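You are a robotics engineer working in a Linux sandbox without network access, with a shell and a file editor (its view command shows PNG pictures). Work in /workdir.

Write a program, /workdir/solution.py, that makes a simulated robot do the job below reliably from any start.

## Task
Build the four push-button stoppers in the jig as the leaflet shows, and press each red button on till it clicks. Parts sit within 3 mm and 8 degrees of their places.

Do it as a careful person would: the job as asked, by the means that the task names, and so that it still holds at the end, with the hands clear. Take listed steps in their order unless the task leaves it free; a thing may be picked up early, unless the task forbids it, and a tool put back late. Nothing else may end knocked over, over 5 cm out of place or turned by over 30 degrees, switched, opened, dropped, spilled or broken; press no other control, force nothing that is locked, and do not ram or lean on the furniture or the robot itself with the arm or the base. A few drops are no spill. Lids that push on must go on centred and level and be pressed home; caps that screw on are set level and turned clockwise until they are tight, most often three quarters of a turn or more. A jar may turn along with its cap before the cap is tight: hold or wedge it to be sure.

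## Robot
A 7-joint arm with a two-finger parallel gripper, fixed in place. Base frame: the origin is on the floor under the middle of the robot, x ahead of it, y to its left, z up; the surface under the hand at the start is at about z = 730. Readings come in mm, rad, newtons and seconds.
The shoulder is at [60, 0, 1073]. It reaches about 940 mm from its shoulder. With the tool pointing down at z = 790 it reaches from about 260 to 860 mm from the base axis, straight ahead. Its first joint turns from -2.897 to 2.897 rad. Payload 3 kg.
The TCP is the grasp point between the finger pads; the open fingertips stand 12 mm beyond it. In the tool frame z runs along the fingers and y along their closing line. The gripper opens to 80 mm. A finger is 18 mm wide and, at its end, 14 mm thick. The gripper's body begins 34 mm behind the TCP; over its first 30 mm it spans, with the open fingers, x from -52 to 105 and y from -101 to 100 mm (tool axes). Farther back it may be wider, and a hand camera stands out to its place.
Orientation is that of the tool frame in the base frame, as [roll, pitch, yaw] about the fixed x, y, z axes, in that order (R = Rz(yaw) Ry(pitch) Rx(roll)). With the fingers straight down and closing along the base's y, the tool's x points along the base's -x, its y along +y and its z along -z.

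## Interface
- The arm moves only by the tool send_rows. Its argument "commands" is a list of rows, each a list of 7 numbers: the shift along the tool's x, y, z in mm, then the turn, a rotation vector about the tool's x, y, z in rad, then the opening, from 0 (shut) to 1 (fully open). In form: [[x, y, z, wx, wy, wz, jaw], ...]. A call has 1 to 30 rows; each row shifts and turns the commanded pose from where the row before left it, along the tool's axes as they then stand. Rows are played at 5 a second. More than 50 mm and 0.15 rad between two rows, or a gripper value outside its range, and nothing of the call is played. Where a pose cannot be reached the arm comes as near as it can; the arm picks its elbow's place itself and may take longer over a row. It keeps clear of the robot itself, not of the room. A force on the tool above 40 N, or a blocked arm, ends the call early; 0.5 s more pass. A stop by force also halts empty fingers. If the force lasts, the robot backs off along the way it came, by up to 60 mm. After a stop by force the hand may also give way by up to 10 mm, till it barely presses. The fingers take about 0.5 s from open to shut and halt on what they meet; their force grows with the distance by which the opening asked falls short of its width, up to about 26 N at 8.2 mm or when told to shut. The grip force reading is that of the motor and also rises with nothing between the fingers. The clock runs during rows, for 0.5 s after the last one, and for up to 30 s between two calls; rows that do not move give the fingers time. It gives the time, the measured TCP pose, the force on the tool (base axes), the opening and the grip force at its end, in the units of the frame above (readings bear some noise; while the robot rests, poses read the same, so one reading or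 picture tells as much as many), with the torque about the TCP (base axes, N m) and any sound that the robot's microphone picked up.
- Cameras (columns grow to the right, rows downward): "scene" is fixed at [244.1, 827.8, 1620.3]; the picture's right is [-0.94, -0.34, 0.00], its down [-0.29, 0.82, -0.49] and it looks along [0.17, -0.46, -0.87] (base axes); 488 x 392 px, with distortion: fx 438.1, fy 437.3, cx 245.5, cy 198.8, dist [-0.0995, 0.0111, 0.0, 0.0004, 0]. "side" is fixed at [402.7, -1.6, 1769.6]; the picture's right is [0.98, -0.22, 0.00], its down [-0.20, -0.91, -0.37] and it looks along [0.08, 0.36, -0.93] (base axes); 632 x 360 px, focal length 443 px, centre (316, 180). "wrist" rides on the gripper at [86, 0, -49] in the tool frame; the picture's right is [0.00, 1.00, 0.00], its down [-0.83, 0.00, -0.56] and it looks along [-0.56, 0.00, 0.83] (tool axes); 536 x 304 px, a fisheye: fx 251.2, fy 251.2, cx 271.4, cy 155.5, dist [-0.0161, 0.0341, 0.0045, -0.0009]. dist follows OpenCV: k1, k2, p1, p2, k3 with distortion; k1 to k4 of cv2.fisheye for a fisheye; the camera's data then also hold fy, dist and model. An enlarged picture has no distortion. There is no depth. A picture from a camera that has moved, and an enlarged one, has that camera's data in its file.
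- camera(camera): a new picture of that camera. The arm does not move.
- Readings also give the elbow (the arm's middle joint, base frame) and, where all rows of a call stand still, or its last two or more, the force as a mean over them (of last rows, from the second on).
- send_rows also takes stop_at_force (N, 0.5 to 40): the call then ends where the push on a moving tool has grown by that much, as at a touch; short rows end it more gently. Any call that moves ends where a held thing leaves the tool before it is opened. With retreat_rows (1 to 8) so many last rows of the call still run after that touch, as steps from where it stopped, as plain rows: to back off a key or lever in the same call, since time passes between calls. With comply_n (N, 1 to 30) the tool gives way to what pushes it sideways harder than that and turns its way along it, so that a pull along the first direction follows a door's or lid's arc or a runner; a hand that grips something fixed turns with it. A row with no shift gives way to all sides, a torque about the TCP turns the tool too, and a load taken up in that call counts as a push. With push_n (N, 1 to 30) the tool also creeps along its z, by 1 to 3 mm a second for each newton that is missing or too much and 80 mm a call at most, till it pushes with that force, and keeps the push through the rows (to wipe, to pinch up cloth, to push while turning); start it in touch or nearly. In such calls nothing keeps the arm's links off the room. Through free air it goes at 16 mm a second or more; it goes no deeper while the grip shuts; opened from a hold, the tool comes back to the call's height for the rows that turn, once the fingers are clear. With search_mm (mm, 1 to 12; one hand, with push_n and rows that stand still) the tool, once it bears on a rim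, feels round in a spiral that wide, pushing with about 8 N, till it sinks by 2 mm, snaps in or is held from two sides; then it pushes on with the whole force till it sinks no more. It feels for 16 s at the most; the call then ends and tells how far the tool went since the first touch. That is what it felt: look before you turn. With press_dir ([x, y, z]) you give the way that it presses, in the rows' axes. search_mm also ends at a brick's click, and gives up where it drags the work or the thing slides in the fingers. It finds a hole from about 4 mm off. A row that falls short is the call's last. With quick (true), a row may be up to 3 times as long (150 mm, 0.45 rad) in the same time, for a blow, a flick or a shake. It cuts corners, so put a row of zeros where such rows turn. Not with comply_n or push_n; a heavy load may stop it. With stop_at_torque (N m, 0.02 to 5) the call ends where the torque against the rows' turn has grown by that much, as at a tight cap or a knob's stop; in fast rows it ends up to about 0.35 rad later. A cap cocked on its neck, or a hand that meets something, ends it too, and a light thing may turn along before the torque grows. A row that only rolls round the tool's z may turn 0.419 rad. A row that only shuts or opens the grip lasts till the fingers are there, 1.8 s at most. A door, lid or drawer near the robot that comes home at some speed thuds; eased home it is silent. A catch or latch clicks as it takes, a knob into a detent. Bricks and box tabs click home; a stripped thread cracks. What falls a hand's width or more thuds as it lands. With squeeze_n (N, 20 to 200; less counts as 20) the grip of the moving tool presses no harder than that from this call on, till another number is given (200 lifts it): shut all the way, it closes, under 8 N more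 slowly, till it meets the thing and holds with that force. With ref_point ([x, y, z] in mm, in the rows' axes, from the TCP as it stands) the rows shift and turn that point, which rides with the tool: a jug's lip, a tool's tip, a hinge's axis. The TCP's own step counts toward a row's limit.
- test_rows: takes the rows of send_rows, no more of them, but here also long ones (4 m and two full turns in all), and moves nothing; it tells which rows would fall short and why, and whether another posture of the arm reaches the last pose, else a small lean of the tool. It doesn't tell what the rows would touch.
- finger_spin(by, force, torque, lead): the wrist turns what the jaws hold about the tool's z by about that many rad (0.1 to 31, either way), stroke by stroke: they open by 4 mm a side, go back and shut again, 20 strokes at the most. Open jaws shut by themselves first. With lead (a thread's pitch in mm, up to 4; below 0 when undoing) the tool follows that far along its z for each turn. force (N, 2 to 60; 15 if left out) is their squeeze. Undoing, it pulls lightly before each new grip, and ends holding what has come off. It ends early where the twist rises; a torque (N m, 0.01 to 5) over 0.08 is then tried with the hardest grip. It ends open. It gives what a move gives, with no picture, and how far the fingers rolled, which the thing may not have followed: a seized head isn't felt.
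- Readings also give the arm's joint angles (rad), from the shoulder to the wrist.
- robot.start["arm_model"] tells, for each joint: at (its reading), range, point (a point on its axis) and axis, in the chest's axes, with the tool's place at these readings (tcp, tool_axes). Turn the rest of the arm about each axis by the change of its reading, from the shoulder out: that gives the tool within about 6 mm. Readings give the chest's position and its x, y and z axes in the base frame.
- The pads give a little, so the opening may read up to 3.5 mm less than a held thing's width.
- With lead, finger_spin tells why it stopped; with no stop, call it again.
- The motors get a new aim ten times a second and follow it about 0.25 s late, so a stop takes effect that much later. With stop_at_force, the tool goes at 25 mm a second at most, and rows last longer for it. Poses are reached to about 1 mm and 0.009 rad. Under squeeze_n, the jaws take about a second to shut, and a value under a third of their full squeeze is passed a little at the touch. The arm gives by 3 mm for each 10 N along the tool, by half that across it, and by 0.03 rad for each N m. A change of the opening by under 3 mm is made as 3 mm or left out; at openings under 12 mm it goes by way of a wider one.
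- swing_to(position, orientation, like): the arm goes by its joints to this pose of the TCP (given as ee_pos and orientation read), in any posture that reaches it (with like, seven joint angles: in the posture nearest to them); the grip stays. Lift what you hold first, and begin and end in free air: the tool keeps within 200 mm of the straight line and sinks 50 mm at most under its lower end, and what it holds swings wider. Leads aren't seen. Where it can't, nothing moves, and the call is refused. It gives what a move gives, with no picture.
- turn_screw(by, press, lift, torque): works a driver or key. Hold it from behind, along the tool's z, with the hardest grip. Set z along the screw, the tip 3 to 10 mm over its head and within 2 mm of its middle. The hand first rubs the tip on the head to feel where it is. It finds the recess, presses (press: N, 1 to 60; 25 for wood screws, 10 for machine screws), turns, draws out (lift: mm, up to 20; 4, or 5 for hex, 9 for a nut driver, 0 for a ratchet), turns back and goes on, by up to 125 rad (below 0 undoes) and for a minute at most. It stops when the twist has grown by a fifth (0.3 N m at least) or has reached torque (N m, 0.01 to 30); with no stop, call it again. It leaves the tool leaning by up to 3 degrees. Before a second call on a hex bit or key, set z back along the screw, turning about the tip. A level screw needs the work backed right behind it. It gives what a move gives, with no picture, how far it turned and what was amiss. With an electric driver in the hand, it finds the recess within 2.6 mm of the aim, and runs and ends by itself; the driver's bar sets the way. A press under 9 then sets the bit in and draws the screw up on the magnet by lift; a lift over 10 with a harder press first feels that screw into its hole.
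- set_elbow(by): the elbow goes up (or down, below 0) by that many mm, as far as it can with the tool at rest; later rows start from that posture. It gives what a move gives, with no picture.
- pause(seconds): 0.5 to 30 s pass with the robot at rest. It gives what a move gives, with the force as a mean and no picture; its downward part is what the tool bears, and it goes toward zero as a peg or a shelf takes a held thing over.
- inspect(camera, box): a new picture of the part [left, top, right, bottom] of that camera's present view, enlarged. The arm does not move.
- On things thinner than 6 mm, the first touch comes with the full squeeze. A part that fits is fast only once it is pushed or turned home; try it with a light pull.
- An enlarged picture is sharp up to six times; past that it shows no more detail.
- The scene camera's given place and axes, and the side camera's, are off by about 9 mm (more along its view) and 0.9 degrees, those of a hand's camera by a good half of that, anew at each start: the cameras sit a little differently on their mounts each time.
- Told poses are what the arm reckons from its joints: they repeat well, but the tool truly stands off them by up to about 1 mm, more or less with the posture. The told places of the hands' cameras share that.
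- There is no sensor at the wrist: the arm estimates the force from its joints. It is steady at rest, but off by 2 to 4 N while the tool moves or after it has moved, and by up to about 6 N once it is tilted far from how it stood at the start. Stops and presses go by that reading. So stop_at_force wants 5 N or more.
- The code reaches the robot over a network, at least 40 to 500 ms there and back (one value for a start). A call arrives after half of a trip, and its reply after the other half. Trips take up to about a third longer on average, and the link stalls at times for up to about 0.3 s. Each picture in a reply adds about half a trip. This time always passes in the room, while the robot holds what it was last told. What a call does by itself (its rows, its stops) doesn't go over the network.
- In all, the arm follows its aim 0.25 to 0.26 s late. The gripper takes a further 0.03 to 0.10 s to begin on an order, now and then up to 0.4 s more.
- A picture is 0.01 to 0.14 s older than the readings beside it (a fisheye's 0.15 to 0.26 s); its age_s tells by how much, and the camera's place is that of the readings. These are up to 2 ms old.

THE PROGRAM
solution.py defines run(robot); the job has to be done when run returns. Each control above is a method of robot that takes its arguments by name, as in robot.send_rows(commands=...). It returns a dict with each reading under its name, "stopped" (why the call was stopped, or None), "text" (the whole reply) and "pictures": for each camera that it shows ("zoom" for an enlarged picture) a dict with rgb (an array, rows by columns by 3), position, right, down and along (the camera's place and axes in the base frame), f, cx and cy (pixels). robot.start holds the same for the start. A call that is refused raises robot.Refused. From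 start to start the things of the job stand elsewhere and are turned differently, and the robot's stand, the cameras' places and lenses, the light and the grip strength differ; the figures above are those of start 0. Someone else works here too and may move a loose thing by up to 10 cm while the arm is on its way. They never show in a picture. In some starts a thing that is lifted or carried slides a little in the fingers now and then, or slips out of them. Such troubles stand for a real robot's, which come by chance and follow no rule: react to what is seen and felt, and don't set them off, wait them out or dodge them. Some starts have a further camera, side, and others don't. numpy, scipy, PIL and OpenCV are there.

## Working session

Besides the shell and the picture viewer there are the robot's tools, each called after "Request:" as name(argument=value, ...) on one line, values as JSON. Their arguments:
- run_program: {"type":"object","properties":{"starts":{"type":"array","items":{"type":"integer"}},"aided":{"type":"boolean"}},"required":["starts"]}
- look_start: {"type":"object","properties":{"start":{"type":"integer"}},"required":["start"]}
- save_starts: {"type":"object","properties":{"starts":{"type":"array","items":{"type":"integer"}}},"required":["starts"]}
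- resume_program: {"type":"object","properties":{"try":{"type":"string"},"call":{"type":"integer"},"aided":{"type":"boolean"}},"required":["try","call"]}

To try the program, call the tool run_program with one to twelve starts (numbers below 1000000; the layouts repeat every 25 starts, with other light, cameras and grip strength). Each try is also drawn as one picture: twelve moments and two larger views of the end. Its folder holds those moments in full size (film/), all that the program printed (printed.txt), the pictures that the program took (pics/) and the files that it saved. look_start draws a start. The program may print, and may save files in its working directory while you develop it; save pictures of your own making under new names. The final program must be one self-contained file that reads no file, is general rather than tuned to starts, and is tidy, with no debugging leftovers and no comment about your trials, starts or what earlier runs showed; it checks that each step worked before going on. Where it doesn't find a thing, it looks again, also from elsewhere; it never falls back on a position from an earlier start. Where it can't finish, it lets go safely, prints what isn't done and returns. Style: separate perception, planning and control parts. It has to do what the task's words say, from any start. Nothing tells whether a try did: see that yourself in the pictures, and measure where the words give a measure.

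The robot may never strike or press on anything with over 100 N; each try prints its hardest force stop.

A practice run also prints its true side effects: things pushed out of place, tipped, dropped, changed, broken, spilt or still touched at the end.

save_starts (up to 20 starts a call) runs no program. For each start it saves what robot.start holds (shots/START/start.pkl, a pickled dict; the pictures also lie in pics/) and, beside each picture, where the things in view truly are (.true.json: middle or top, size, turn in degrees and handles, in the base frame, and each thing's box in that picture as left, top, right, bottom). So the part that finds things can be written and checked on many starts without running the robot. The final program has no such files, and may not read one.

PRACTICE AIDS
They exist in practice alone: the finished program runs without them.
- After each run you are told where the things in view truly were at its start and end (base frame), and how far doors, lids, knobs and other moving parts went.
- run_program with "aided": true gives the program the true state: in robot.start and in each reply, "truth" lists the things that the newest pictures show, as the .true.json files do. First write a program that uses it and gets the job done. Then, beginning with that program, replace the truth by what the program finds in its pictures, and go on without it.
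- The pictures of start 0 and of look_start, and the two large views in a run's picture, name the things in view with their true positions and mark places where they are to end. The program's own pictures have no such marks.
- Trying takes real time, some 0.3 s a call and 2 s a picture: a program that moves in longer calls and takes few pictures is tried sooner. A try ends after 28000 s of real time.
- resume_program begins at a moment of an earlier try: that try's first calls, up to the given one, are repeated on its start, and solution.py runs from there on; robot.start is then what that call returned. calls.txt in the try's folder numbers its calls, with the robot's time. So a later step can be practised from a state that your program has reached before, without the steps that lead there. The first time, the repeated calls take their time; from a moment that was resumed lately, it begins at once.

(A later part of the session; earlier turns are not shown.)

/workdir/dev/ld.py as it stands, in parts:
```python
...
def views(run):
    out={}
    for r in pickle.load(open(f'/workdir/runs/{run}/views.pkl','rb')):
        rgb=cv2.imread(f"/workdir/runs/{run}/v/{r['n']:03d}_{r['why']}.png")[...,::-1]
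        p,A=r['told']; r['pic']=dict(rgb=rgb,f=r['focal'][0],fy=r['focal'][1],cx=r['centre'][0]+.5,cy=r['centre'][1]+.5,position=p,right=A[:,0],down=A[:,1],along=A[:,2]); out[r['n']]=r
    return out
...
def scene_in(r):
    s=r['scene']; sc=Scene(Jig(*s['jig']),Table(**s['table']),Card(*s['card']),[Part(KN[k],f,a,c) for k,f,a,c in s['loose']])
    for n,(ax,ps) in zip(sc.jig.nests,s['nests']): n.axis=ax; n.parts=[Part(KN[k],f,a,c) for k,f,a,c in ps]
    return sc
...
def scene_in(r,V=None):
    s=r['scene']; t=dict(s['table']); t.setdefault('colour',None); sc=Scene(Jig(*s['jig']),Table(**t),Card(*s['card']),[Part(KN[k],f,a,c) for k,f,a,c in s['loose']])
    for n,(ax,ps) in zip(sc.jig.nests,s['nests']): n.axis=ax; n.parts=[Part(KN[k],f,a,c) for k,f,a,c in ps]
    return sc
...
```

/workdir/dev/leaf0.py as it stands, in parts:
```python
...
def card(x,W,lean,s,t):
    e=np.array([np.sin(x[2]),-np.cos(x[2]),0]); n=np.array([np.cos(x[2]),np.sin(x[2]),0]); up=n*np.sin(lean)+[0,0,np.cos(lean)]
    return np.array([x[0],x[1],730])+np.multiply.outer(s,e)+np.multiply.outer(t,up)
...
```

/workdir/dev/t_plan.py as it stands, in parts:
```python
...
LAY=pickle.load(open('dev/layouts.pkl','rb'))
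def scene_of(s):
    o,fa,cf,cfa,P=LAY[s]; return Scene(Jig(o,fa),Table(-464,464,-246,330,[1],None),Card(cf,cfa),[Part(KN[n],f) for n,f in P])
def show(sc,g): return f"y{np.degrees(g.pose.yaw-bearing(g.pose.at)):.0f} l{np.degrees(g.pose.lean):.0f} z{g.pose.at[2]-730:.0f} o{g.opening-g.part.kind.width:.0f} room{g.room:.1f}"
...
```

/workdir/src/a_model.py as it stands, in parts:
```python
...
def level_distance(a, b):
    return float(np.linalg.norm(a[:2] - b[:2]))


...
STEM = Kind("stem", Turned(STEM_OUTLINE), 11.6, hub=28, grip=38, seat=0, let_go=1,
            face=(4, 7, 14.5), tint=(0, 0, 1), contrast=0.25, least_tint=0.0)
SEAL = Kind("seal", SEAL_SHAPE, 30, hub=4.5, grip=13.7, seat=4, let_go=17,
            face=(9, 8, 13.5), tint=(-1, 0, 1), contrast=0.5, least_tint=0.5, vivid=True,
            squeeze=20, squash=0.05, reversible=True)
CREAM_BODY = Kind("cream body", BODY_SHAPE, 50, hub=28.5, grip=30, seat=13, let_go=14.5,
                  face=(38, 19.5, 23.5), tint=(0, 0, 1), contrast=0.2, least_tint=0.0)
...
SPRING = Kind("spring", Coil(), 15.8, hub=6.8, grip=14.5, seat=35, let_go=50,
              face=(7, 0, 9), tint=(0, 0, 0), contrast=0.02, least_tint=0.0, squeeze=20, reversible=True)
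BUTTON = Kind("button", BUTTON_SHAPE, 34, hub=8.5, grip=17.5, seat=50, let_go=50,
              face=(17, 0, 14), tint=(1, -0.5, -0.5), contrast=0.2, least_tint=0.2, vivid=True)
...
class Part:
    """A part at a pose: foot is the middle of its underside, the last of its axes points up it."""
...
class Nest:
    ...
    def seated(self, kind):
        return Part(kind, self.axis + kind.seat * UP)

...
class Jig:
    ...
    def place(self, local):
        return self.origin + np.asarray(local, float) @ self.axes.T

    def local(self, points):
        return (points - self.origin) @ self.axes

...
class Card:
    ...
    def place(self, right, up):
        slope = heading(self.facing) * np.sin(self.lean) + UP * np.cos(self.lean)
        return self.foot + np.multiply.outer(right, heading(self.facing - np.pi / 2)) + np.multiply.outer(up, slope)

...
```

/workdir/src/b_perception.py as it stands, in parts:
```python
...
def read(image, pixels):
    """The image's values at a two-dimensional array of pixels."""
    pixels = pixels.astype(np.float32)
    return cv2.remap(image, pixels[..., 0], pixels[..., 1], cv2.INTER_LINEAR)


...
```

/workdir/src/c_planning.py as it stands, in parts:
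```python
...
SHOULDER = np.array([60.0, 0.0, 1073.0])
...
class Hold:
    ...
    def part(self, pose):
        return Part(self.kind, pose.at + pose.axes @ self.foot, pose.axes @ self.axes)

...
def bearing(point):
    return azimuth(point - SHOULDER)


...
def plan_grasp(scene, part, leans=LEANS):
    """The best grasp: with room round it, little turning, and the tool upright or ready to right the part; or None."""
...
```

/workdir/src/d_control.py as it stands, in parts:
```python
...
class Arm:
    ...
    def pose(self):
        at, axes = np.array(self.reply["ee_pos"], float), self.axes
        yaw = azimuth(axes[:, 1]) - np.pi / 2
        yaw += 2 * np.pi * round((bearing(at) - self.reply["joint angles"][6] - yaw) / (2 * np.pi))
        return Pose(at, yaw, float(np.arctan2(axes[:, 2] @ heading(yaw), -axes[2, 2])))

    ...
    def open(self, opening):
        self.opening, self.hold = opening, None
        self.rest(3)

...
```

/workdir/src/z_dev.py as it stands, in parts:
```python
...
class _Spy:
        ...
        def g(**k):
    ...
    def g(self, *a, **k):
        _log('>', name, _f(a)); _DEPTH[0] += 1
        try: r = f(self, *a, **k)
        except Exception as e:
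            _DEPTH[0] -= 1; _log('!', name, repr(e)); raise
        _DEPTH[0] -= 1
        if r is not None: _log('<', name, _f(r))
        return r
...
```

```bash
cd /workdir; cat src/b_perception.py
```

```text
# ======================================================================================
# Perception
# ======================================================================================

SLIDE = np.eye(6)[:2]         # twists (shift, turn) of a part that stays upright at its height
FREE = np.diag([1, 1, 1, 0.06, 0.06, 0.06])       # and of one that may lie in any way
GOOD_FIT = 0.4                # share of its edges that confirms a part where it is expected
SURE_FIT = 0.5                # and that shows a part where none was known
PLAIN_FIT = 0.66              # and that leaves no doubt which way it stands
DEPTH_IN_USE = 330.0          # how far behind the jig parts are sought
LOOK_ROUND = 135.0            # and how far round a place, in one picture


class View:
    """A picture with its camera; correction is the mount's error (shift, turn) in the camera's axes."""

    def __init__(self, picture, correction=np.zeros(6), covers=()):
        self.rgb = np.asarray(picture["rgb"])
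        self.covers = list(covers)            # the fingers, and what they hold
        self.size = np.array(self.rgb.shape[1::-1])
        self.focal = np.array([picture["f"], picture.get("fy", picture["f"])])
        self.centre = np.array([picture["cx"], picture["cy"]]) - 0.5
        self.model, self.dist = picture.get("model"), picture.get("dist")
        left, _, right = np.linalg.svd(np.array([picture["right"], picture["down"], picture["along"]], float).T)
        self.told = np.array(picture["position"], float), left @ right
        self.log = np.log(self.rgb.astype(np.float32) + 20)
        self.slopes, self.heeded = {}, np.float32(1)
        self.correct(correction)

    def correct(self, correction):
        position, axes = self.told
        self.eye, self.axes = position + axes @ correction[:3], axes @ turn(correction[3:])
        return self

    def project(self, points):
        local = (np.asarray(points, float) - self.eye) @ self.axes
        if self.model == "fisheye":
            off_axis = np.linalg.norm(local[..., :2], axis=-1, keepdims=True)
            angle = np.minimum(np.arctan2(off_axis, local[..., 2:]), 1.5)
            flat = unit(local[..., :2]) * angle * np.polyval([*self.dist[3::-1], 1], angle ** 2)
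        else:
            flat = local[..., :2] / np.maximum(local[..., 2:], 1.0)
            if self.model is not None:
                square = np.minimum((flat ** 2).sum(-1, keepdims=True), 1.2)
                flat = flat * np.polyval([self.dist[4], self.dist[1], self.dist[0], 1], square)
        return flat * self.focal + self.centre

    def shows(self, pixels, margin=3):
        return ((pixels >= margin) & (pixels <= self.size - 1 - margin)).all(-1)

    def scale(self, point):
        """Pixels to a millimetre at a point."""
        return self.focal[0] / max((point - self.eye) @ self.axes[:, 2], 20.0)

    def may_hide(self, thing, part):
        """Whether a thing comes near the line of sight to a part."""
        sight, offsets = unit(part.middle - self.eye), thing.skin() - self.eye
        aside = offsets - np.outer(offsets @ sight, sight)
        return np.linalg.norm(aside, axis=1).min() < np.hypot(part.kind.shape.radius, part.kind.shape.height / 2) + 15

    def edge_strength(self, pixels, normals, blur):
        blur = 1.4 ** max(0, round(np.log(blur) / np.log(1.4)))
        if blur not in self.slopes:
            slopes = (cv2.Sobel(self.log, -1, *order) * self.heeded for order in ((1, 0), (0, 1)))
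            self.slopes[blur] = [cv2.GaussianBlur(slope, (0, 0), blur) * (blur / 8) for slope in slopes]
        across, down = (read(slope, pixels) for slope in self.slopes[blur])
        return np.linalg.norm(across * normals[..., :1] + down * normals[..., 1:], axis=-1)

    def without(self, points):
        """The view, blind to the edges at these points."""
        other, marks = copy(self), np.ones(self.rgb.shape[:2], np.uint8)
        for point, pixel in zip(points, self.project(points)):
            if self.shows(pixel, -5):
                cv2.circle(marks, np.round(pixel).astype(int).tolist(), round(1.2 + 0.5 * self.scale(point)), 0, -1)
        other.slopes, other.heeded = {}, np.float32(marks[..., None])
        return other

    def normals(self, points, tangents):
        pixels = self.project(points)
        along = unit(self.project(points + 0.1 * tangents) - pixels)
        return pixels, np.stack([along[:, 1], -along[:, 0]], -1)

    def paint(self, mask, points, value, grow=0):
        hull = cv2.convexHull(np.clip(self.project(points), -2e4, 2e4).astype(np.int32))
        cv2.fillConvexPoly(mask, hull, value)
        if grow:
            cv2.polylines(mask, [hull], True, value, int(2 * grow) + 1)


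def read(image, pixels):
    """The image's values at a two-dimensional array of pixels."""
    pixels = pixels.astype(np.float32)
    return cv2.remap(image, pixels[..., 0], pixels[..., 1], cv2.INTER_LINEAR)


def annulus(inner, outer, cell):
    span = np.arange(-int(outer / cell), int(outer / cell) + 1) * cell
    radius = np.hypot(*np.meshgrid(span, span))
    mask = ((radius >= inner) & (radius <= outer)).astype(np.float32)
    return mask / mask.sum()


def peaks(response, least, spacing, count):
    """Indices of the highest local maxima."""
    found = np.argwhere((response == cv2.dilate(response, np.ones((spacing, spacing)))) & (response > least))
    return [tuple(index) for index in found[np.argsort(-response[tuple(found.T)])][:count]]


def blueness(rgb):
    rgb = rgb.astype(np.float32)
    return np.clip((rgb[..., 2] - rgb[..., :2].mean(-1)) / (rgb.mean(-1) + 25), 0, 0.6)


def find_jig(view, table):
    """The row of four blue nests, roughly, or None."""
    cell = 3.0
    xs, ys = np.arange(-300, 1100, cell), np.arange(-1000, 1000, cell)
    ground = lattice(xs, ys, [table + PLATE_HEIGHT + 2]).reshape(len(xs), len(ys), 3)
    blue = read(blueness(view.rgb), view.project(ground))
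    response = cv2.filter2D(blue, -1, annulus(16, 25, cell)) - (
        cv2.filter2D(blue, -1, annulus(0, 11, cell)) + cv2.filter2D(blue, -1, annulus(29, 33, cell))) / 2
    rings = np.array(peaks(response, 0.03, 9, 14), float)
    rows = []
    for i, first in enumerate(rings):
        for last in rings[:i]:
            if abs(np.linalg.norm(last - first) * cell - 3 * NEST_PITCH) < 25:
                strength = map_coordinates(response, np.linspace(first, last, 4).T, order=1)
                rows.append((strength.mean() + strength.min(), strength.min(), first, last))
    if not rows:
        return None
    _, weakest, first, last = max(rows, key=lambda row: row[0])
    if weakest < 0.01:
        return None
    origin = np.array([*((first + last) / 2 * cell + [xs[0], ys[0]]), table])
    facing = azimuth(last - first) + np.pi / 2
    return Jig(origin, azimuth(heading(facing) * np.sign(heading(facing) @ origin)))


def nest_edges(jig, eye):
    """Points where the nests stand against the bright plate, and the directions off the blue."""
    points, outward = [], []
    arc = np.linspace(-1.2, 1.2, 24)
    for nest in jig.nests:
        near = azimuth(eye - nest.floor)
        for radius, z, angles, sign in ((24, 8.3, near + np.pi + arc, 1), (24, 0, near + arc, 1),
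                                        (16.6, 7.4, near + 0.6 * arc, -1), (16.6, 0, near + np.pi + 0.6 * arc, -1)):
            points.append(nest.floor + radius * heading(angles) + z * UP)
            outward.append(sign * heading(angles))
    return np.vstack(points), np.vstack(outward)


def calibrate(views, jig):
    """The hand camera's mounting error and the exact jig, from views of the empty nests.

    Also gives the median distance, in pixels, of the edges from where they should be.
    """
    def unpack(state):
        return state[:6], Jig(jig.origin + state[6:9], jig.facing + state[9])

    rim = np.vstack([nest.floor + 21 * heading(np.linspace(0, 2 * np.pi, 24)) + 4 * UP for nest in jig.nests])
    shifts = lattice(np.arange(-36, 37), np.arange(-36, 37))[:, None]
    seen = []
    for view in views:
        blue = cv2.GaussianBlur(np.minimum(blueness(view.rgb), 0.3), (0, 0), 3)
        tried = view.project(rim) + shifts
        seen.append(tried[read(blue, tried).mean(1).argmax()])

    def coarse_misfit(state):
        errors = [(view.correct(state[:6]).project(rim + state[6:9]) - pixels).ravel()
                  for view, pixels in zip(views, seen)]
        return np.concatenate(errors + [state[:3] * 0.3, state[3:6] * 200, state[8:9]])

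    state = np.append(least_squares(coarse_misfit, np.zeros(9)).x, 0.0)
    brightness = [cv2.GaussianBlur(view.rgb[..., :2].sum(-1, dtype=np.float32), (0, 0), 0.7) for view in views]
    for reach in (8, 5, 3, 2, 2):
        correction, found = unpack(state)
        matches = []
        for view, image in zip(views, brightness):
            points, outward = nest_edges(found, view.correct(correction).eye)
            pixels, normals = view.normals(points, np.cross(UP, outward))
            normals *= np.sign(((view.project(points + 0.1 * outward) - pixels) * normals).sum(1))[:, None]
            offsets = np.arange(-reach - 0.5, reach + 0.51, 0.25)
            lines = pixels[:, None] + normals[:, None] * offsets[:, None]
            profile = map_coordinates(image, lines[..., ::-1].transpose(2, 0, 1), order=3)
            rise = profile[:, 4:] - profile[:, :-4]
            best = rise.argmax(1)
            usable = (best > 0) & (best < rise.shape[1] - 1) & (rise.max(1) > 15) & view.shows(pixels, 10)
            matches.append((pixels + normals * offsets[2:-2][best][:, None], normals, usable))

        def misfit(state):
            correction, trial = unpack(state)
            edges = [view.correct(correction).project(nest_edges(trial, view.eye)[0]) for view in views]
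            errors = [((edge - pixels) * normals).sum(1)[usable]
                      for edge, (pixels, normals, usable) in zip(edges, matches)]
            return np.concatenate(errors + [np.full(20, trial.table - jig.table)])

        scales = [1] * 3 + [0.003] * 3 + [1] * 3 + [0.01]
        result = least_squares(misfit, state, loss="soft_l1", f_scale=0.5, x_scale=scales)
        state = result.x
    return (*unpack(state), float(np.median(abs(result.fun))) if len(result.fun) > 600 else np.inf)


def find_table(view, jig):
    """The table's edges and the pale walls that it stands against, or None."""
    image = cv2.GaussianBlur(view.log, (0, 0), 0.6)
    edges, walls = [], []
    for side, outward, along, least in ((-1, -X, np.outer(np.linspace(-200, 20, 40), Y), 260),
                                        (1, X, np.outer(np.linspace(-200, 20, 40), Y), 260),
                                        (0, -Y, np.outer(np.linspace(-380, 380, 40), X), 100)):
        offsets = np.arange(least, least + 400.0)
        pixels = view.project(jig.place(offsets[:, None, None] * outward + along))
        values, shown = read(image, pixels), view.shows(pixels)
        steps = (values[8:] - values[:-8]) * (shown[8:] & shown[:-8])[..., None]
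        strength = np.median(np.linalg.norm(steps, axis=-1), axis=1)
        if strength.max() < 0.25:
            return None
        first = np.argmax(strength > 0.25)
        edge = first + strength[first:first + 12].argmax()
        edges.append((offsets[edge] + 4) * outward.sum())
        beyond = values[edge + 10:edge + 40].mean(0) - values[max(edge - 30, 0):edge - 2].mean(0)
        if side and np.median(beyond.min(-1)) > 0.05:
            walls.append(side)
    top = view.project(jig.place(lattice(np.linspace(-300, 300, 20), np.linspace(-180, -70, 6), [0])))
    return Table(*edges, DEPTH_IN_USE, walls, np.median(read(image, top[None])[0], axis=0))


def find_card(views, jig):
    """The leaflet, by its foot and lower sides against the dark table, or None."""
    images = [cv2.GaussianBlur(view.log[..., 2], (0, 0), 0.8) for view in views]
    along, up = np.linspace(-0.48, 0.48, 50) * CARD_WIDTH, np.linspace(5, 110, 15)

    def card_at(state):
        return Card(jig.place([state[0], state[1], 0]), jig.facing + state[2])

    def misfit(state, gap):
        card, steps = card_at(state), []
        inner, outer = (np.vstack([card.place(along, np.full(50, 1 + inset))]
                                  + [card.place(np.full(15, side * (CARD_WIDTH / 2 - inset)), up) for side in (-1, 1)])
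                        for inset in (gap, -gap))
        for view, image in zip(views, images):
            pixels = view.project(np.stack([inner, outer]))
            values = read(image, pixels)
            steps.append(np.clip(values[0] - values[1], -0.2, 0.5) * view.shows(pixels).all(0))
        return -np.mean(steps)

    guesses = lattice(np.arange(-200, 201, 16), np.arange(90, 300, 8), np.radians(np.arange(-15, 16, 3)))
    state = min(guesses, key=lambda guess: misfit(guess, 7))
    for gap in (5, 2.5):
        simplex = state + np.vstack([np.zeros(3), np.diag([1, 1, 0.004]) * gap])
        result = minimize(misfit, state, args=(gap,), method="Nelder-Mead", options={"initial_simplex": simplex})
        state = result.x
    return card_at(state) if result.fun < -0.2 else None


def read_body_order(view, card):
    """The bodies of nests A to D in the leaflet's step 4, each drawn over a red arrow, or None."""
    cell = 0.5
    right, up = np.meshgrid(np.arange(100, 205, cell), np.arange(235, 165, -cell))
    panel = read(view.log, view.project(card.place(right, up)))
    panel = panel - np.percentile(panel.reshape(-1, 3), 75, axis=0)
    red = panel[..., 0] - panel[..., 1:].mean(-1)
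    count, _, boxes, middles = cv2.connectedComponentsWithStats((red > max(0.25, 0.5 * red.max())).astype(np.uint8))
    arrows = sorted(range(1, count), key=lambda i: -boxes[i, cv2.CC_STAT_AREA])[:4]
    arrows.sort(key=lambda i: middles[i, 0])
    if len(arrows) < 4 or np.ptp(np.diff(middles[arrows, 0])) * cell > 4:
        return None
    shades = []
    for i in arrows:
        column, top = int(middles[i, 0]), boxes[i, cv2.CC_STAT_TOP]
        shades.append(np.mean(panel[max(0, top - 18):max(1, top - 4), max(0, column - 8):column + 9, 1]))
    ranked = np.sort(shades)
    if not ranked[2] - ranked[1] > 0.2:
        return None
    return [BLACK_BODY if shade <= ranked[1] else CREAM_BODY for shade in shades]


def in_sight(view, points, part, covers):
    """Which of a part's points are hidden by none of the covers, nor by the hand."""
    sight, seen = unit(view.eye - points), np.ones(len(points), bool)
    for cover in view.covers + list(covers):
        if view.may_hide(cover, part):
            seen &= ~cover.contains(points[:, None] + sight[:, None] * np.arange(1, 110, 1.5)[:, None]).any(1)
    return seen


def visible_edges(view, shape, part, step, covers):
    """A shape's edges at a part's pose that the view shows, from its foot in the base's axes."""
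    points, tangents = shape.edges((view.eye - part.foot) @ part.axes, step)
    points, tangents = points @ part.axes.T, tangents @ part.axes.T
< truncated lines 290-324 >
...0.5 * (offsets / spread) ** 2)).argmax(1)
    errors, ridge = offsets[best], ridge[np.arange(len(best)), best]
    weights = (ridge / (ridge + 0.03)) ** 2 / (1 + (2 * errors / spread) ** 2)
    slopes = np.stack([((view.project(middle + arms + 0.01 * (twist[:3] + np.cross(twist[3:], arms))) - pixels)
                        * normals).sum(1) * 100 for twist in twists], 1)
    return errors, weights, (abs(errors) < 1.5) & (ridge > 0.015), slopes


def refine_shape(views, shape, part, twists, covers):
    """The part, moved along the twists till the shape lies on the pictures' edges."""
    edges = [visible_edges(view, shape, part, 0.7, covers) for view in views]
    if min(len(points) for points, _ in edges) < 25:
        return replace(part, score=0.0, evidence=-np.inf)
    middle, swing = part.middle, np.eye(3)
    for spread in (4, 3, 3, 2, 2, 1.5, 1.5):
        matches = [match_edges(view, middle, (points + part.foot - part.middle) @ swing.T, tangents @ swing.T,
                               spread, twists) for view, (points, tangents) in zip(views, edges)]
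        errors, weights, seen, slopes = (np.concatenate(column) for column in zip(*matches))
        stiffness = slopes.T @ (slopes * weights[:, None]) + np.eye(len(twists))
        step = np.linalg.solve(stiffness, slopes.T @ (weights * errors)) @ twists
        middle, swing = middle + step[:3], turn(step[3:]) @ swing
    moved = Part.about(part.kind, middle, swing @ part.axes)
    return replace(moved, score=seen.mean(), evidence=0.7 * (seen - 0.4).sum())


def fit_part(view, part, reach, twists=SLIDE, covers=(), shape=None):
    """The part's pose in a view, from a guess."""
    variants = (shape or part.kind.shape).variants
    tries = [(search_shape(view, variant, part, reach, covers), variant) for variant in variants]
    tries.sort(key=lambda found: -found[0].score)
    fits = [refine_shape([view], variant, found, twists, covers) for found, variant in tries[:3]]
    return max(fits, key=lambda fit: fit.score)


def fit_held(view, expected, tool):
    """The pose of a held part, which may have slid along the pads or swung between them."""
    squash = expected.kind.squash
    pressed = replace(expected, axes=tool @ np.diag([1 + 0.6 * squash, 1 - squash, 1]) @ tool.T @ expected.axes)
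    twists = np.vstack([FREE[:3], np.concatenate([np.zeros(3), tool[:, 1] / 15])])

    def fit_from(drop, pitch):
        guess = Part.about(pressed.kind, pressed.middle - drop * UP, turn(pitch * tool[:, 1]) @ pressed.axes)
        return fit_part(view, fit_part(view, guess, 4, twists), 1, twists)

    best = fit_from(0, 0)
    if best.score < 0.55 or np.linalg.norm(best.foot - expected.foot) > 2.5:
        others = [fit_from(drop, pitch) for drop, pitch in ((3, 0), (6, 0), (11, 0), (-4, 0), (2, 0.3), (2, -0.3))]
        best = max([best] + others, key=lambda fit: fit.score + 0.06 * (fit is best))
    left, _, right = np.linalg.svd(best.axes)
    sight = unit(expected.middle - view.eye)          # one view tells little about depth
    return replace(best, axes=left @ right).moved(-0.7 * sight * ((best.middle - expected.middle) @ sight))


def mask_out(view, scene, things):
    """Mask of the picture without the things (each a set of points), the leaflet, the table's edge and the hand."""
    mask, table = np.ones(view.rgb.shape[:2], np.uint8), scene.table
    edge = scene.jig.place(lattice(np.linspace(table.left, table.right, 40), [table.near - 25, table.near + 4], [0]))
    for points in things + [scene.card.skin(), edge] + [cover.skin() for cover in view.covers]:
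        ahead = points[(points - view.eye) @ view.axes[:, 2] > 15]
        if len(ahead) > 2:
            view.paint(mask, ahead, 0, grow=2 * view.scale(scene.jig.origin))
    return mask


def roughness(view):
    """How much fine detail there is about each pixel."""
    grey = view.log.mean(-1)
    return np.minimum(abs(cv2.GaussianBlur(grey, (0, 0), 0.8) - cv2.GaussianBlur(grey, (0, 0), 3.0)), 0.2)


class Ground:
    """An area (left, right, near, far) of the table at some height, as a view shows it."""

    CELL = 1.5

    def __init__(self, view, jig, area, height, mask):
        rights, aways = (np.arange(low - 40, high + 40, self.CELL) for low, high in (area[:2], area[2:]))
        local = lattice(rights, aways, [height]).reshape(len(rights), len(aways), 3)
        self.inside = ((local[..., :2] >= area[::2]) & (local[..., :2] <= area[1::2])).all(-1)
        self.points = jig.place(local)
        self.pixels, self.scale = view.project(self.points), view.scale(self.points.mean((0, 1)))
        self.valid = read(mask.astype(np.float32), self.pixels)

    def mean(self, feature, inner, outer):
        """A feature's mean over a ring round each place, and the share of that ring that is seen."""
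        values = read(cv2.GaussianBlur(feature, (0, 0), max(0.5, 0.5 * self.scale)), self.pixels) * self.valid
        kernel = annulus(inner, outer, self.CELL)
        share = cv2.filter2D(self.valid, -1, kernel)
        return cv2.filter2D(values, -1, kernel) / (share + 1e-3), share

    def best(self, response, least, count):
        return [self.points[index] for index in peaks(response * self.inside, least, 21, count)]


def likely_places(view, jig, kind, mask, area):
    """Feet of the places in an area where something stands out from the table as this kind does."""
    height, inner, outer = kind.face
    ground = Ground(view, jig, area, height, mask)
    feature = roughness(view) if kind is SPRING else view.log @ np.float32(kind.tint)
    face, face_seen = ground.mean(feature, inner, outer)
    around, around_seen = ground.mean(feature, kind.shape.radius + 5, kind.shape.radius + 11)
    response = (face - (2 if kind is SPRING else 1) * around) * ((face_seen > 0.7) & (around_seen > 0.35))
    return [point - height * UP for point in ground.best(response, kind.contrast, 6)]


def wire_detail(view, part):
    """How much detail of the size of a spring's wire there is about each pixel."""
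    grey, scale = view.log.mean(-1), view.scale(part.foot)
    return abs(cv2.GaussianBlur(grey, (0, 0), max(0.5, 0.3 * scale)) - cv2.GaussianBlur(grey, (0, 0), 1.2 * scale))


def has_looks(view, part, table, covers=()):
    """Whether the picture has the part's colour, or a spring's detail, where the part is taken to show."""
    flesh = part.flesh()[::len(part.kind.shape.flesh) // 300 + 1]
    pixels = np.clip(view.project(flesh[in_sight(view, flesh, part, covers)]), 0, view.size - 1)[None]
    if pixels.size == 0:
        return False
    excess = read(view.log, pixels)[0] - table.colour
    if (np.median(abs(excess[:, 2] - excess[:, 0] - 0.2)) > 0.28) != part.kind.vivid:
        return False
    if part.kind is SPRING:
        return read(wire_detail(view, part), pixels).mean() > 0.045
    return np.percentile(excess @ part.kind.tint, 80) > part.kind.least_tint


def is_right_way_up(view, part):
    """Whether the picture does not rather show the part with its other end up."""
    if part.kind.reversible or part.kind is STEM or part.astray:
        return True
    return fit_part(view, Part.about(part.kind, part.middle, turn(np.pi * X)), 4).evidence < 1.16 * part.evidence


def fit_mapped(view, scene, part):
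    """A mapped part as a view shows it now, or None; where it is hidden, the map holds."""
    covers = scene.around(part)
    if in_sight(view, part.skin(), part, covers).mean() < 0.4:
        return part
    seen = fit_part(view, part, 6, covers=covers)
    borne_out = seen.score > GOOD_FIT and has_looks(view, seen, scene.table, covers) and is_right_way_up(view, seen)
    return seen if borne_out else None


def spot_parts(view, scene, area):
    """The parts that stand upright in an area (left, right, near, far) of the bare table."""
    mask, parts = mask_out(view, scene, [scene.jig.plate()] + [nest.skin() for nest in scene.jig.nests]), []
    for kinds in (KINDS[:-1], KINDS[-1:]):          # the slight springs are sought in what is left
        fits = [fit_part(view, Part(kind, foot), 4 if kind is SPRING else 12)
                for kind in kinds for foot in likely_places(view, scene.jig, kind, mask, area)]
        for part in sorted(fits, key=lambda fit: -fit.evidence):
            if part.score < SURE_FIT or read(mask, view.project(part.skin())[None]).mean() < 0.7:
                continue
            if has_looks(view, part, scene.table) and not any(part.overlaps(other) for other in parts):
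                view.paint(mask, part.skin(), 0, grow=2 * view.scale(part.foot))
                if is_right_way_up(view, part):
                    parts.append(part)
    return parts


def fit_seated(view, nest, kind, table, in_doubt):
    """The part of this kind that sits home in a nest, or None; in doubt, the picture must show it more clearly."""
    part = fit_part(view, nest.seated(kind), 3, covers=[nest])
    if in_doubt and not (part.score > 0.57 if kind is SPRING else has_looks(view, part, table)):
        return None
    return part if part.score > GOOD_FIT and level_distance(part.foot, nest.floor) < 2.8 else None


def find_axis(view, nest):
    """Where the tip of a nest's stem stands, at the height of the plate."""
    tip = fit_part(view, nest.seated(STEM), 2, covers=nest.parts[1:], shape=STEM_TIP)
    top = nest.parts[-1].foot - nest.parts[-1].kind.seat * UP
    return tip.foot if tip.score > GOOD_FIT and level_distance(tip.foot, top) < 1.8 else top


def attitudes(kind):
    """Axes for all the ways that a fallen part may lie."""
    tilts = (0, 22, 45, 68, 90) if kind.reversible else (0, 25, 50, 77, 102, 130, 155, 180)
    return [turn(angle * UP) @ turn(tilt * Y) for tilt in np.radians(tilts)
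            for angle in np.linspace(0, 2 * np.pi, 1 + int(20 * np.sin(tilt)), endpoint=False)]


def fit_any_way(view, scene, kind, middle, reach):
    """The likeliest poses of a part that lies in any way near a point, best first, each with its shape."""
    covers = scene.around()
    tries = [(search_shape(view, shape, Part.about(kind, middle, axes), reach, covers), shape)
             for axes in attitudes(kind) for shape in kind.shape.variants[::3]]
    tries.sort(key=lambda found: -found[0].evidence)
    fits = [(refine_shape([view], shape, refine_shape([view], shape, part, FREE, covers), FREE, covers), shape)
            for part, shape in tries[:10]]
    fits = [(part, shape) for part, shape in fits if has_looks(view, part, scene.table, covers)]
    return sorted(fits, key=lambda fit: -fit[0].evidence)


def known_edges(view, scene):
    """Points on the edges that the jig and the mapped parts make in a view."""
    jig, covers = scene.jig, scene.around()
    corners = np.array([(-1, -1), (1, -1), (1, 1), (-1, 1)]) * [PLATE_LENGTH / 2, PLATE_WIDTH / 2]
    rim = np.vstack([np.linspace(a, b, 400) for a, b in zip(corners, np.roll(corners, 1, 0))])
    things = [(NEST_RING, Part(STEM, nest.floor)) for nest in jig.nests]
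    things += [(part.kind.shape.variants[0], part) for part in scene.loose + jig.built()]
    return np.vstack([jig.place(np.insert(rim, 2, height, axis=1)) for height in (0, PLATE_HEIGHT)]
                     + [part.foot + visible_edges(view, shape, part, 0.7, covers)[0] for shape, part in things])


def meets(scene, part):
    """The largest share of a part that lies within any one thing."""
    return max(thing.contains(part.flesh()).mean() for thing in scene.around() + [scene.jig, scene.card])


def come_to_rest(view, scene, part):
    """The part, moved on along the line of sight till it bears on something."""
    for _ in range(50):
        if part.bottom < scene.jig.table + 1 or meets(scene, part):
            break
        part = part.moved(2 * unit(part.middle - view.eye))
    return part


def could_lie(scene, part):
    """Whether a part that is not yet mapped could be at rest at this pose."""
    height = part.bottom - scene.jig.table
    borne = abs(height) < 4 or (height > 0 and meets(scene, part.moved(-6 * UP)) > 0)
    mapped = any(part.overlaps(other) for other in scene.loose if other.kind is part.kind)
    return borne and not mapped and meets(scene, part) < 0.2


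def suspect_places(view, scene, kind, place):
    """Points round a place where a fallen part of this kind seems to lie, the likeliest first."""
    jig, edges = scene.jig, known_edges(view, scene)
    rings, parts = [nest.floor + NEST_RING.skin for nest in jig.nests], scene.loose + jig.built()
    known, view = rings + [part.skin() for part in parts], view.without(edges)
    mask = mask_out(view, scene, known) * cv2.erode(view.heeded, np.ones((7, 7)))
    ground = Ground(view, jig, scene.table.clip(jig.square(place, LOOK_ROUND)), 5 + kind.shape.radius * 0.7, mask)
    detail, seen = ground.mean(roughness(view), 0, kind.shape.radius + 3)
    places = ground.best(detail * seen, 0.006, 5)
    solid = np.vstack(known + [jig.plate()])
    for spot in place[:2] + lattice(np.arange(-60, 61, 30), np.arange(-60, 61, 30)):          # on top of other things
        under = solid[np.linalg.norm(solid[:, :2] - spot, axis=1) < 20]
        if len(under):
            places.append(np.append(spot, min(under[:, 2].max() + 8, jig.table + 55)))
    unlike = mask_out(view, scene, [part.skin() for part in parts if part.kind is kind])
    bare = mask_out(view, scene, known)

    def merit(fit):
        pixels = view.project(fit.skin())[None]
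        return fit.evidence * (read(unlike, pixels).mean() > 0.3) * (1 if read(bare, pixels).mean() > 0.25 else 0.5)

    fits = [fit for place in places for fit, _ in fit_any_way(view, scene, kind, place, kind.shape.radius + 6)[:2]]
    suspects = []
    for fit in sorted(fits, key=merit, reverse=True):
        if merit(fit) > 10 and all(level_distance(fit.middle, other.middle) > 20 for other in suspects):
            suspects.append(fit)
    return [come_to_rest(view, scene, fit).middle for fit in suspects[:3]]


def fit_fallen(views, scene, kind, middle):
    """The pose of a part near a point, from views of it from two sides; or None."""
    covers, fits = scene.around(), []
    for view, other in (views, views[::-1]):
        for part, shape in fit_any_way(view, scene, kind, middle, kind.shape.radius + 6)[:4]:
            ray = unit(part.middle - view.eye)
            along = [search_shape(other, shape, part.moved(ray * depth), 1.5, covers)
                     for depth in np.arange(-36, 37, 2.0)]
            depth = (max(along, key=lambda fit: fit.score).foot - part.foot) @ ray
            fit = refine_shape(views, shape, part.moved(ray * depth), FREE, covers)
            fits += [refine_shape(views, variant, fit, FREE, covers) for variant in kind.shape.variants]
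    fits = [fit for fit in fits if fit.score > SURE_FIT and could_lie(scene, fit)]
    best = max(fits, key=lambda fit: fit.evidence, default=None)
    if best and best.tilt < 0.15 and abs(best.bottom - scene.jig.table) < 3:
        return Part(kind, np.append(best.middle[:2], scene.jig.table), score=best.score)
    return best
```

```bash
cd /workdir; cat dev/t_plan.py | head -40; ls shots | tr '\n' ' '
```

```text
exec(open('dev/ld.py').read())
LAY=pickle.load(open('dev/layouts.pkl','rb'))
def scene_of(s):
    o,fa,cf,cfa,P=LAY[s]; return Scene(Jig(o,fa),Table(-464,464,-246,330,[1],None),Card(cf,cfa),[Part(KN[n],f) for n,f in P])
def show(sc,g): return f"y{np.degrees(g.pose.yaw-bearing(g.pose.at)):.0f} l{np.degrees(g.pose.lean):.0f} z{g.pose.at[2]-730:.0f} o{g.opening-g.part.kind.width:.0f} room{g.room:.1f}"
def lying(kind,xy,tilt,ang,z=730):
    p=Part.about(kind,np.array([*xy,760.]),turn(ang*UP)@turn(np.radians(tilt)*Y)); return p.moved((z-p.bottom)*UP)
if __name__=='__main__':
  rng=np.random.default_rng(0)
  for s in list(LAY)[:int(sys.argv[1])]:
    sc=scene_of(s)
    for kind,tilt in ((STEM,102),(SPRING,90),(BUTTON,90),(BUTTON,180),(CREAM_BODY,90),(CREAM_BODY,180),(SEAL,90)):
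        while True:
            xy=sc.jig.place([rng.uniform(-380,380),rng.uniform(-200,130),0])
            if Surroundings(sc).footprints.query(xy[:2])[0]>34: break
        p=lying(kind,xy[:2],tilt,rng.uniform(0,6.28)); print(s,kind.name,tilt,sc.jig.local(xy)[:2].round(),end=' ')
        for it in range(3):
            sc.loose.append(p); t=time.time(); g=plan_grasp(sc,p); print('|',g and show(sc,g),f'{time.time()-t:.1f}s',end=' '); sc.loose.remove(p)
            if not g: break
            h=Hold.of(p,g.pose); t=time.time(); pd=plan_put_down(sc,h,g.above)
            if not pd: print('NO PUT',end=''); break
            q=h.part(pd); r=plan_route(sc,g.above,pd.moved(CARRY*UP),kind.width,h)
            print(f'put l{np.degrees(pd.lean):.0f} tilt{np.degrees(q.tilt):.0f} drop{q.bottom-730:.0f} route',r and len(r),f'{time.time()-t:.1f}s',end=' ')
            if q.tilt<.7: break
            p=lying(kind,q.middle[:2],102 if kind is STEM else 90 if q.tilt<2 else 180,azimuth(q.axes[:,2]))
        print()
0 1 10 11 2 3 4 5 6 7 8 9 
```

```bash
cd /workdir; cat > dev/t_stage.py <<'EOF'
__name__='x'; exec(open('dev/t_plan.py').read())
ORDER=[STEM,SEAL,CREAM_BODY,SPRING,BUTTON]
def stage_of(k): return 2 if 'body' in k.name else ORDER.index(k)
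def staged(s,stage):
    sc=scene_of(s)
    for n in sc.jig.nests: n.parts=[n.seated(k) for k in ORDER[:stage+1]]
    sc.loose=[p for p in sc.loose if stage_of(p.kind)>stage]
    return sc
if len(sys.argv)>1 and sys.argv[1]=='parts':
  for s in LAY:
    out=[]; sc0=scene_of(s)
    for p in sc0.loose:
        sc=staged(s,stage_of(p.kind)); sc.loose.append(p); g=plan_grasp(sc,p); l=sc.jig.local(p.foot)[:2].round()
        gap=np.linalg.norm(np.maximum(abs(l)-[170,46],0))-p.kind.shape.radius
        if g is None or g.room<4 or g.pose.lean or gap<25: out.append(f"{p.kind.name}{l.tolist()} gap{gap:.0f} "+(show(sc,g) if g else 'NONE'))
    print(s,'jig',round(level_distance(sc.jig.origin,SHOULDER)),'skew',round(np.degrees(sc.jig.facing-bearing(sc.jig.origin))),'card',sc.jig.local(sc.card.foot)[:2].round(),*out,sep='\n   ' if 0 else ' | ')
EOF
python3 dev/t_stage.py parts
```

```text
0 | jig | 557 | skew | 4 | card | [ 13. 159.] | button[143.0, -77.0] gap14 y45 l0 z17 o18 room5.6 | stem[26.0, -79.0] gap17 y5 l0 z38 o18 room27.5 | button[-50.0, 94.0] gap31 y5 l-15 z17 o18 room8.1 | black body[124.0, 88.0] gap17 y15 l0 z30 o18 room8.0 | seal[-254.0, 169.0] gap134 y55 l-15 z15 o18 room10.2
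3 | jig | 586 | skew | 24 | card | [-11. 186.] | button[297.0, 106.0] gap123 y165 l-15 z18 o18 room30.0 | seal[-118.0, -74.0] gap13 y15 l0 z14 o18 room15.7 | spring[307.0, 160.0] gap170 NONE
1 | jig | 506 | skew | -1 | card | [100. 152.] | spring[25.0, -74.0] gap20 NONE | seal[-153.0, 238.0] gap177 y90 l-45 z16 o18 room5.2
10 | jig | 608 | skew | 4 | card | [-91. 139.] | stem[-72.0, 78.0] gap16 y-5 l0 z39 o18 room21.0 | button[59.0, 72.0] gap9 y25 l-15 z19 o18 room6.7 | black body[419.0, 134.0] gap239 y-30 l35 z35 o18 room12.0 | cream body[-49.0, -80.0] gap9 y-5 l0 z31 o18 room13.4
2 | jig | 557 | skew | 4 | card | [-38. 188.] | seal[-40.0, 80.0] gap19 y-25 l0 z14 o18 room6.9 | cream body[203.0, 77.0] gap20 y35 l0 z30 o18 room9.9 | black body[-61.0, -86.0] gap15 y-5 l0 z30 o18 room16.2
4 | jig | 657 | skew | 3 | card | [ 37. 187.] | button[358.0, 86.0] gap175 y175 l-15 z18 o18 room23.5 | stem[-48.0, -82.0] gap20 y-5 l0 z38 o18 room29.5 | black body[308.0, 158.0] gap153 y180 l-45 z34 o18 room2.5 | spring[-112.0, -81.0] gap27 y145 l-15 z16 o18 room11.3
6 | jig | 562 | skew | 9 | card | [-88. 160.] | black body[436.0, 99.0] gap246 y-50 l25 z34 o18 room6.2 | button[425.0, -84.0] gap241 y-45 l15 z17 o18 room6.0 | black body[332.0, 150.0] gap168 y135 l-15 z30 o18 room30.0
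8 | jig | 513 | skew | 10 | card | [ 34. 160.] | button[347.0, 174.0] gap201 y115 l-15 z17 o18 room24.4 | black body[-47.0, -74.0] gap3 y5 l0 z30 o18 room13.0
```

```bash
cd /workdir; cat > dev/t_blind.py <<'EOF'
import sys; argv=sys.argv; sys.argv=['x']
exec(open('dev/t_stage.py').read())
leans=np.radians(eval(argv[1]))
for s in argv[3].split(','):
  s=[k for k in LAY if str(k)==s][0]
  for kind in [KN[k] for k in argv[2].split(',')]:
    sc=staged(s,stage_of(kind)); sc.loose=[]
    if kind is BUTTON: sc.jig.nests[3].parts.pop()
    print(s,kind.name,round(level_distance(sc.jig.origin,SHOULDER)),sc.jig.local(sc.card.foot)[:2].round())
    r=kind.shape.radius
    for away in [46+r+d for d in (50,30,20,10,3)]+[-46-r-d for d in (3,10,20,30)]:
        row=[]
        for right in np.arange(-150,151,25):
            p=Part(kind,sc.jig.place([right,away,0])); g=plan_grasp(sc,p,leans)
            row.append('   --  ' if g is None else f"{np.degrees(g.pose.lean):4.0f}/{min(g.room,9):.0f} ")
        print(f'{away:5.0f}',''.join(row))
EOF
(time python3 dev/t_blind.py "[0,-8,8,-15,15,-25,25,35,-35,-45,-52]" spring,button 1 > /tmp/b1.txt) 2>&1 | grep real & python3 dev/t_blind.py "[0,-8,8,-15,15,-25,25,35,-35,-45,-52]" spring,button 10 > /tmp/b2.txt; wait; cat /tmp/b1.txt /tmp/b2.txt
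```

```text
real	2m10.529s
1 spring 506 [100. 152.]
  104    0/9    0/9    0/6    0/4    0/6    0/6   -8/9    0/6    0/6   -8/9    0/7    0/9    0/9 
   84    0/9    0/6    0/4    0/5   -8/7   -8/7    0/5   -8/9    0/5    0/5    0/5    0/5    0/9 
   74    0/5    8/9   -8/6   -8/6  -15/9  -15/9    0/4  -15/9  -15/9   -8/6  -15/9  -15/9    0/4 
   64   -8/6  -15/9  -15/9  -15/9  -15/9  -15/9  -15/9  -15/9  -15/9  -15/9  -15/9  -15/9   -8/6 
   57   -8/4  -15/4    8/3   -8/3  -15/4  -15/4   -8/3    8/3  -15/4   -8/4    8/3  -15/3   -8/4 
  -57    8/4    8/3    8/3    8/3    8/3    8/3    8/3    8/3    8/3    8/3    8/3    8/3    8/4 
  -64   -8/6    8/4    8/4    8/7    8/4    8/4    8/7    8/4    8/4    8/7    8/4    8/4   -8/6 
  -74    0/5    8/9   -8/7    0/4    8/9    8/9    8/9    8/9    8/9   -8/6    8/9    8/9    0/5 
  -84    0/9    0/7    0/7    0/9    0/7    0/7    0/9    0/7    0/7    0/9    0/7    0/8    0/9 
1 button 506 [100. 152.]
  113    0/9    0/9    0/9    0/5    0/6    0/5   -8/9    0/5    0/9    0/7    0/5    0/9    0/8 
   93    0/9    0/9   -8/8    0/6   -8/8   -8/8    0/4   -8/8   -8/8    0/6    0/8    0/8    0/9 
   83    0/9    0/7    0/6    0/6    0/6    0/6    0/8    0/7    0/6    0/7    0/8    0/6    0/9 
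   73    0/5    8/9  -15/6    0/4  -25/9  -25/9    0/4  -25/9  -25/9   -8/7   -8/8   -8/8    0/4 
   66   -8/9    8/7  -25/9  -25/9  -25/9  -25/9  -25/9  -25/9  -25/9   -8/8   -8/7   -8/7   -8/8 
  -66   -8/6    8/8    8/8    8/7    8/8    8/8    8/8    8/8    8/8   -8/6    8/8    8/8   -8/8 
  -73    0/6    8/8    8/8    0/4    8/8    8/8    0/4    8/8    8/8    0/4    8/8   -8/8    0/5 
  -83    0/9    0/7    0/7    0/9    0/7    0/7    0/9    0/7    0/7    0/9    0/7    0/7    0/9 
  -93    0/9    0/9    0/9    0/9    0/9    0/9    0/9    0/9    0/9    0/9    0/9    0/9    0/9 
10 spring 608 [-91. 139.]
  104    0/6  -15/6    0/6   -8/8    0/6    0/6   -8/9    0/6    0/6    0/5    0/9    0/9    0/9 
   84    0/9   -8/7   -8/9    0/5   -8/8    0/4    0/5    0/5    0/6    0/9    0/7    0/7    0/9 
   74   -8/9  -15/9   -8/7   -8/6  -15/9  -15/9   -8/6  -15/9  -15/9   -8/6   -8/6    8/9    0/4 
   64   -8/6  -15/9  -15/9  -15/9  -15/9  -15/9  -15/9  -15/9  -15/9    8/7  -15/9  -15/9   -8/6 
   57   -8/4  -15/4  -15/4   -8/4  -15/3  -15/3   -8/4  -15/4    8/3   -8/3  -15/3  -15/4   -8/4 
  -57    8/4    8/3   15/4    8/4    8/3    8/3    8/4   15/4    8/3    8/3   15/4   15/4    8/4 
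  -64   -8/6  -15/8  -15/9    8/7  -15/9  -15/8    8/7  -15/9  -15/9    8/7  -15/8   15/9    8/7 
  -74    0/5    8/8   -8/7   -8/6    8/9    8/9   -8/6    8/9    8/8    8/9    8/9    8/9    0/5 
  -84    0/9    0/7    0/7    0/9    0/7    0/7    0/9    0/7    0/7    0/9    0/7    0/7    0/9 
10 button 608 [-91. 139.]
  113  -25/9  -25/8    0/5  -25/8  -15/9    0/5   -8/8    0/6    0/9    0/9    0/9    0/9    0/8 
   93    0/9    0/4   -8/8   -8/8   -8/8   -8/8    0/8    0/7    0/7    0/9    0/9    0/9    0/9 
   83    0/9   -8/7   -8/7    0/5   -8/7    0/5    0/7    0/6    0/7    0/9    0/7    0/7    0/9 
   73   -8/8  -25/9  -25/9  -25/9  -15/7  -15/7  -25/9  -25/9  -25/9   -8/7    8/7   -8/8    0/5 
   66   -8/7  -25/9  -25/9  -25/9  -25/9  -25/9  -25/9  -25/9  -25/9   -8/6    8/7    8/8   -8/8 
  -66   -8/8    8/8    8/8    8/8    8/8    8/8    8/8    8/8    8/8   -8/8    8/8    8/8   -8/7 
  -73    0/5    8/8    8/8    8/9    8/8    8/8    8/9    8/8    8/8   -8/8    8/8   -8/7    0/5 
  -83    0/9    0/7    0/7    0/9    0/7    0/7    0/9    0/7    0/7    0/9    0/7    0/7    0/9 
  -93    0/9    0/9    0/9    0/9    0/9    0/9    0/9    0/9    0/9    0/9    0/9    0/9    0/9 
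```

```bash
cd /workdir; cat > dev/real.py <<'EOF'
exec(open('/workdir/dev/ld.py').read())
RUNS={0:'022_start25',1:'022_start26',2:'022_start27',3:'021_start3',4:'022_start29',5:'021_start5',6:'022_start31',7:'021_start7',8:'021_start8',9:'021_start9',10:'022_start35',11:'021_start11'}
import os
if not os.path.exists('/workdir/dev/real.pkl'):
    D={}
    for k,run in RUNS.items():
        R=pickle.load(open(f'/workdir/runs/{run}/views.pkl','rb'))
        D[k]=next(dict(scene=r['scene']) for r in R if r['scene'] and len(r['scene']['loose'])>=20)
    pickle.dump(D,open('/workdir/dev/real.pkl','wb'))
D=pickle.load(open('/workdir/dev/real.pkl','rb'))
def real(k): return scene_in(D[k])
def show(sc,g): return f"y{np.degrees(g.pose.yaw-bearing(g.pose.at)):.0f} l{np.degrees(g.pose.lean):.0f} z{g.pose.at[2]-730:.0f} o{g.opening-g.part.kind.width:.0f} room{g.room:.1f}"
ORDER=[STEM,SEAL,CREAM_BODY,SPRING,BUTTON]
def stage_of(k): return 2 if 'body' in k.name else ORDER.index(k)
def staged(sc,stage):
    for n in sc.jig.nests: n.parts=[n.seated(k) for k in ORDER[:stage+1]]
    sc.loose=[p for p in sc.loose if stage_of(p.kind)>stage]
    return sc
EOF
cat > /tmp/d2.py <<'EOF'
exec(open('/workdir/dev/real.py').read())
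import matplotlib; matplotlib.use('Agg'); import matplotlib.pyplot as plt
EOF
python3 /tmp/d2.py 2>&1 | tail -1; cat > /tmp/d2.py <<'EOF'
exec(open('/workdir/dev/real.py').read())
for k in D:
    sc=real(k); L=np.array([sc.jig.local(p.foot) for p in sc.loose]); d=np.array([np.linalg.norm(p.foot[:2]) for p in sc.loose]); ds=np.array([level_distance(p.foot,SHOULDER) for p in sc.loose])
    t=sc.table
    print(k,len(L),'jig',round(level_distance(sc.jig.origin,SHOULDER)),'sh',sc.jig.local(SHOULDER)[:2].round(),'T',t.left,t.right,t.near,t.walls,'card',sc.jig.local(sc.card.foot)[:2].round(),round(np.degrees(sc.card.facing-sc.jig.facing)),'x',L[:,0].min().round(),L[:,0].max().round(),'y',L[:,1].min().round(),L[:,1].max().round(),'d',d.min().round(),d.max().round(),'ds',ds.min().round(),ds.max().round())
EOF
python3 /tmp/d2.py
```

```text
ModuleNotFoundError: No module named 'matplotlib'
0 20 jig 558 sh [ -40. -557.] T -466.0 464.0 -252.0 [1] card [ 13. 161.] 4 x -370.0 400.0 y -196.0 179.0 d 405.0 824.0 ds 369.0 766.0
1 20 jig 506 sh [  11. -506.] T -465.0 463.0 -252.0 [1] card [ 99. 151.] 0 x -333.0 398.0 y -214.0 237.0 d 353.0 794.0 ds 307.0 760.0
2 20 jig 557 sh [ -40. -556.] T -464.0 465.0 -253.0 [1] card [-38. 189.] 9 x -381.0 354.0 y -195.0 100.0 d 420.0 746.0 ds 379.0 688.0
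3 20 jig 586 sh [-234. -538.] T -466.0 464.0 -252.0 [1] card [-13. 188.] 2 x -408.0 372.0 y -197.0 178.0 d 447.0 939.0 ds 387.0 890.0
4 20 jig 656 sh [ -41. -655.] T -465.0 463.0 -252.0 [1] card [ 36. 192.] -2 x -340.0 378.0 y -207.0 158.0 d 508.0 941.0 ds 467.0 885.0
5 20 jig 622 sh [-139. -606.] T -464.0 465.0 -252.0 [1] card [  2. 180.] 2 x -416.0 412.0 y -208.0 131.0 d 448.0 873.0 ds 408.0 816.0
6 20 jig 564 sh [ -91. -556.] T -465.0 464.0 -252.0 [1] card [-89. 163.] 3 x -354.0 436.0 y -210.0 149.0 d 440.0 898.0 ds 394.0 839.0
7 20 jig 563 sh [ -90. -555.] T -465.0 464.0 -253.0 [1] card [-88. 127.] 4 x -393.0 387.0 y -227.0 112.0 d 373.0 788.0 ds 329.0 728.0
8 20 jig 513 sh [ -91. -505.] T -466.0 463.0 -252.0 [1] card [ 34. 160.] -3 x -401.0 365.0 y -200.0 174.0 d 348.0 867.0 ds 306.0 808.0
9 20 jig 525 sh [-142. -505.] T -465.0 463.0 -252.0 [1] card [ 43. 173.] 4 x -406.0 380.0 y -212.0 137.0 d 337.0 841.0 ds 301.0 781.0
10 20 jig 607 sh [ -43. -606.] T -465.0 464.0 -253.0 [1] card [-92. 139.] 7 x -370.0 419.0 y -205.0 159.0 d 465.0 930.0 ds 413.0 872.0
11 20 jig 607 sh [ -38. -606.] T -464.0 465.0 -252.0 [1] card [-72. 182.] -6 x -351.0 395.0 y -207.0 166.0 d 442.0 899.0 ds 405.0 843.0
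```

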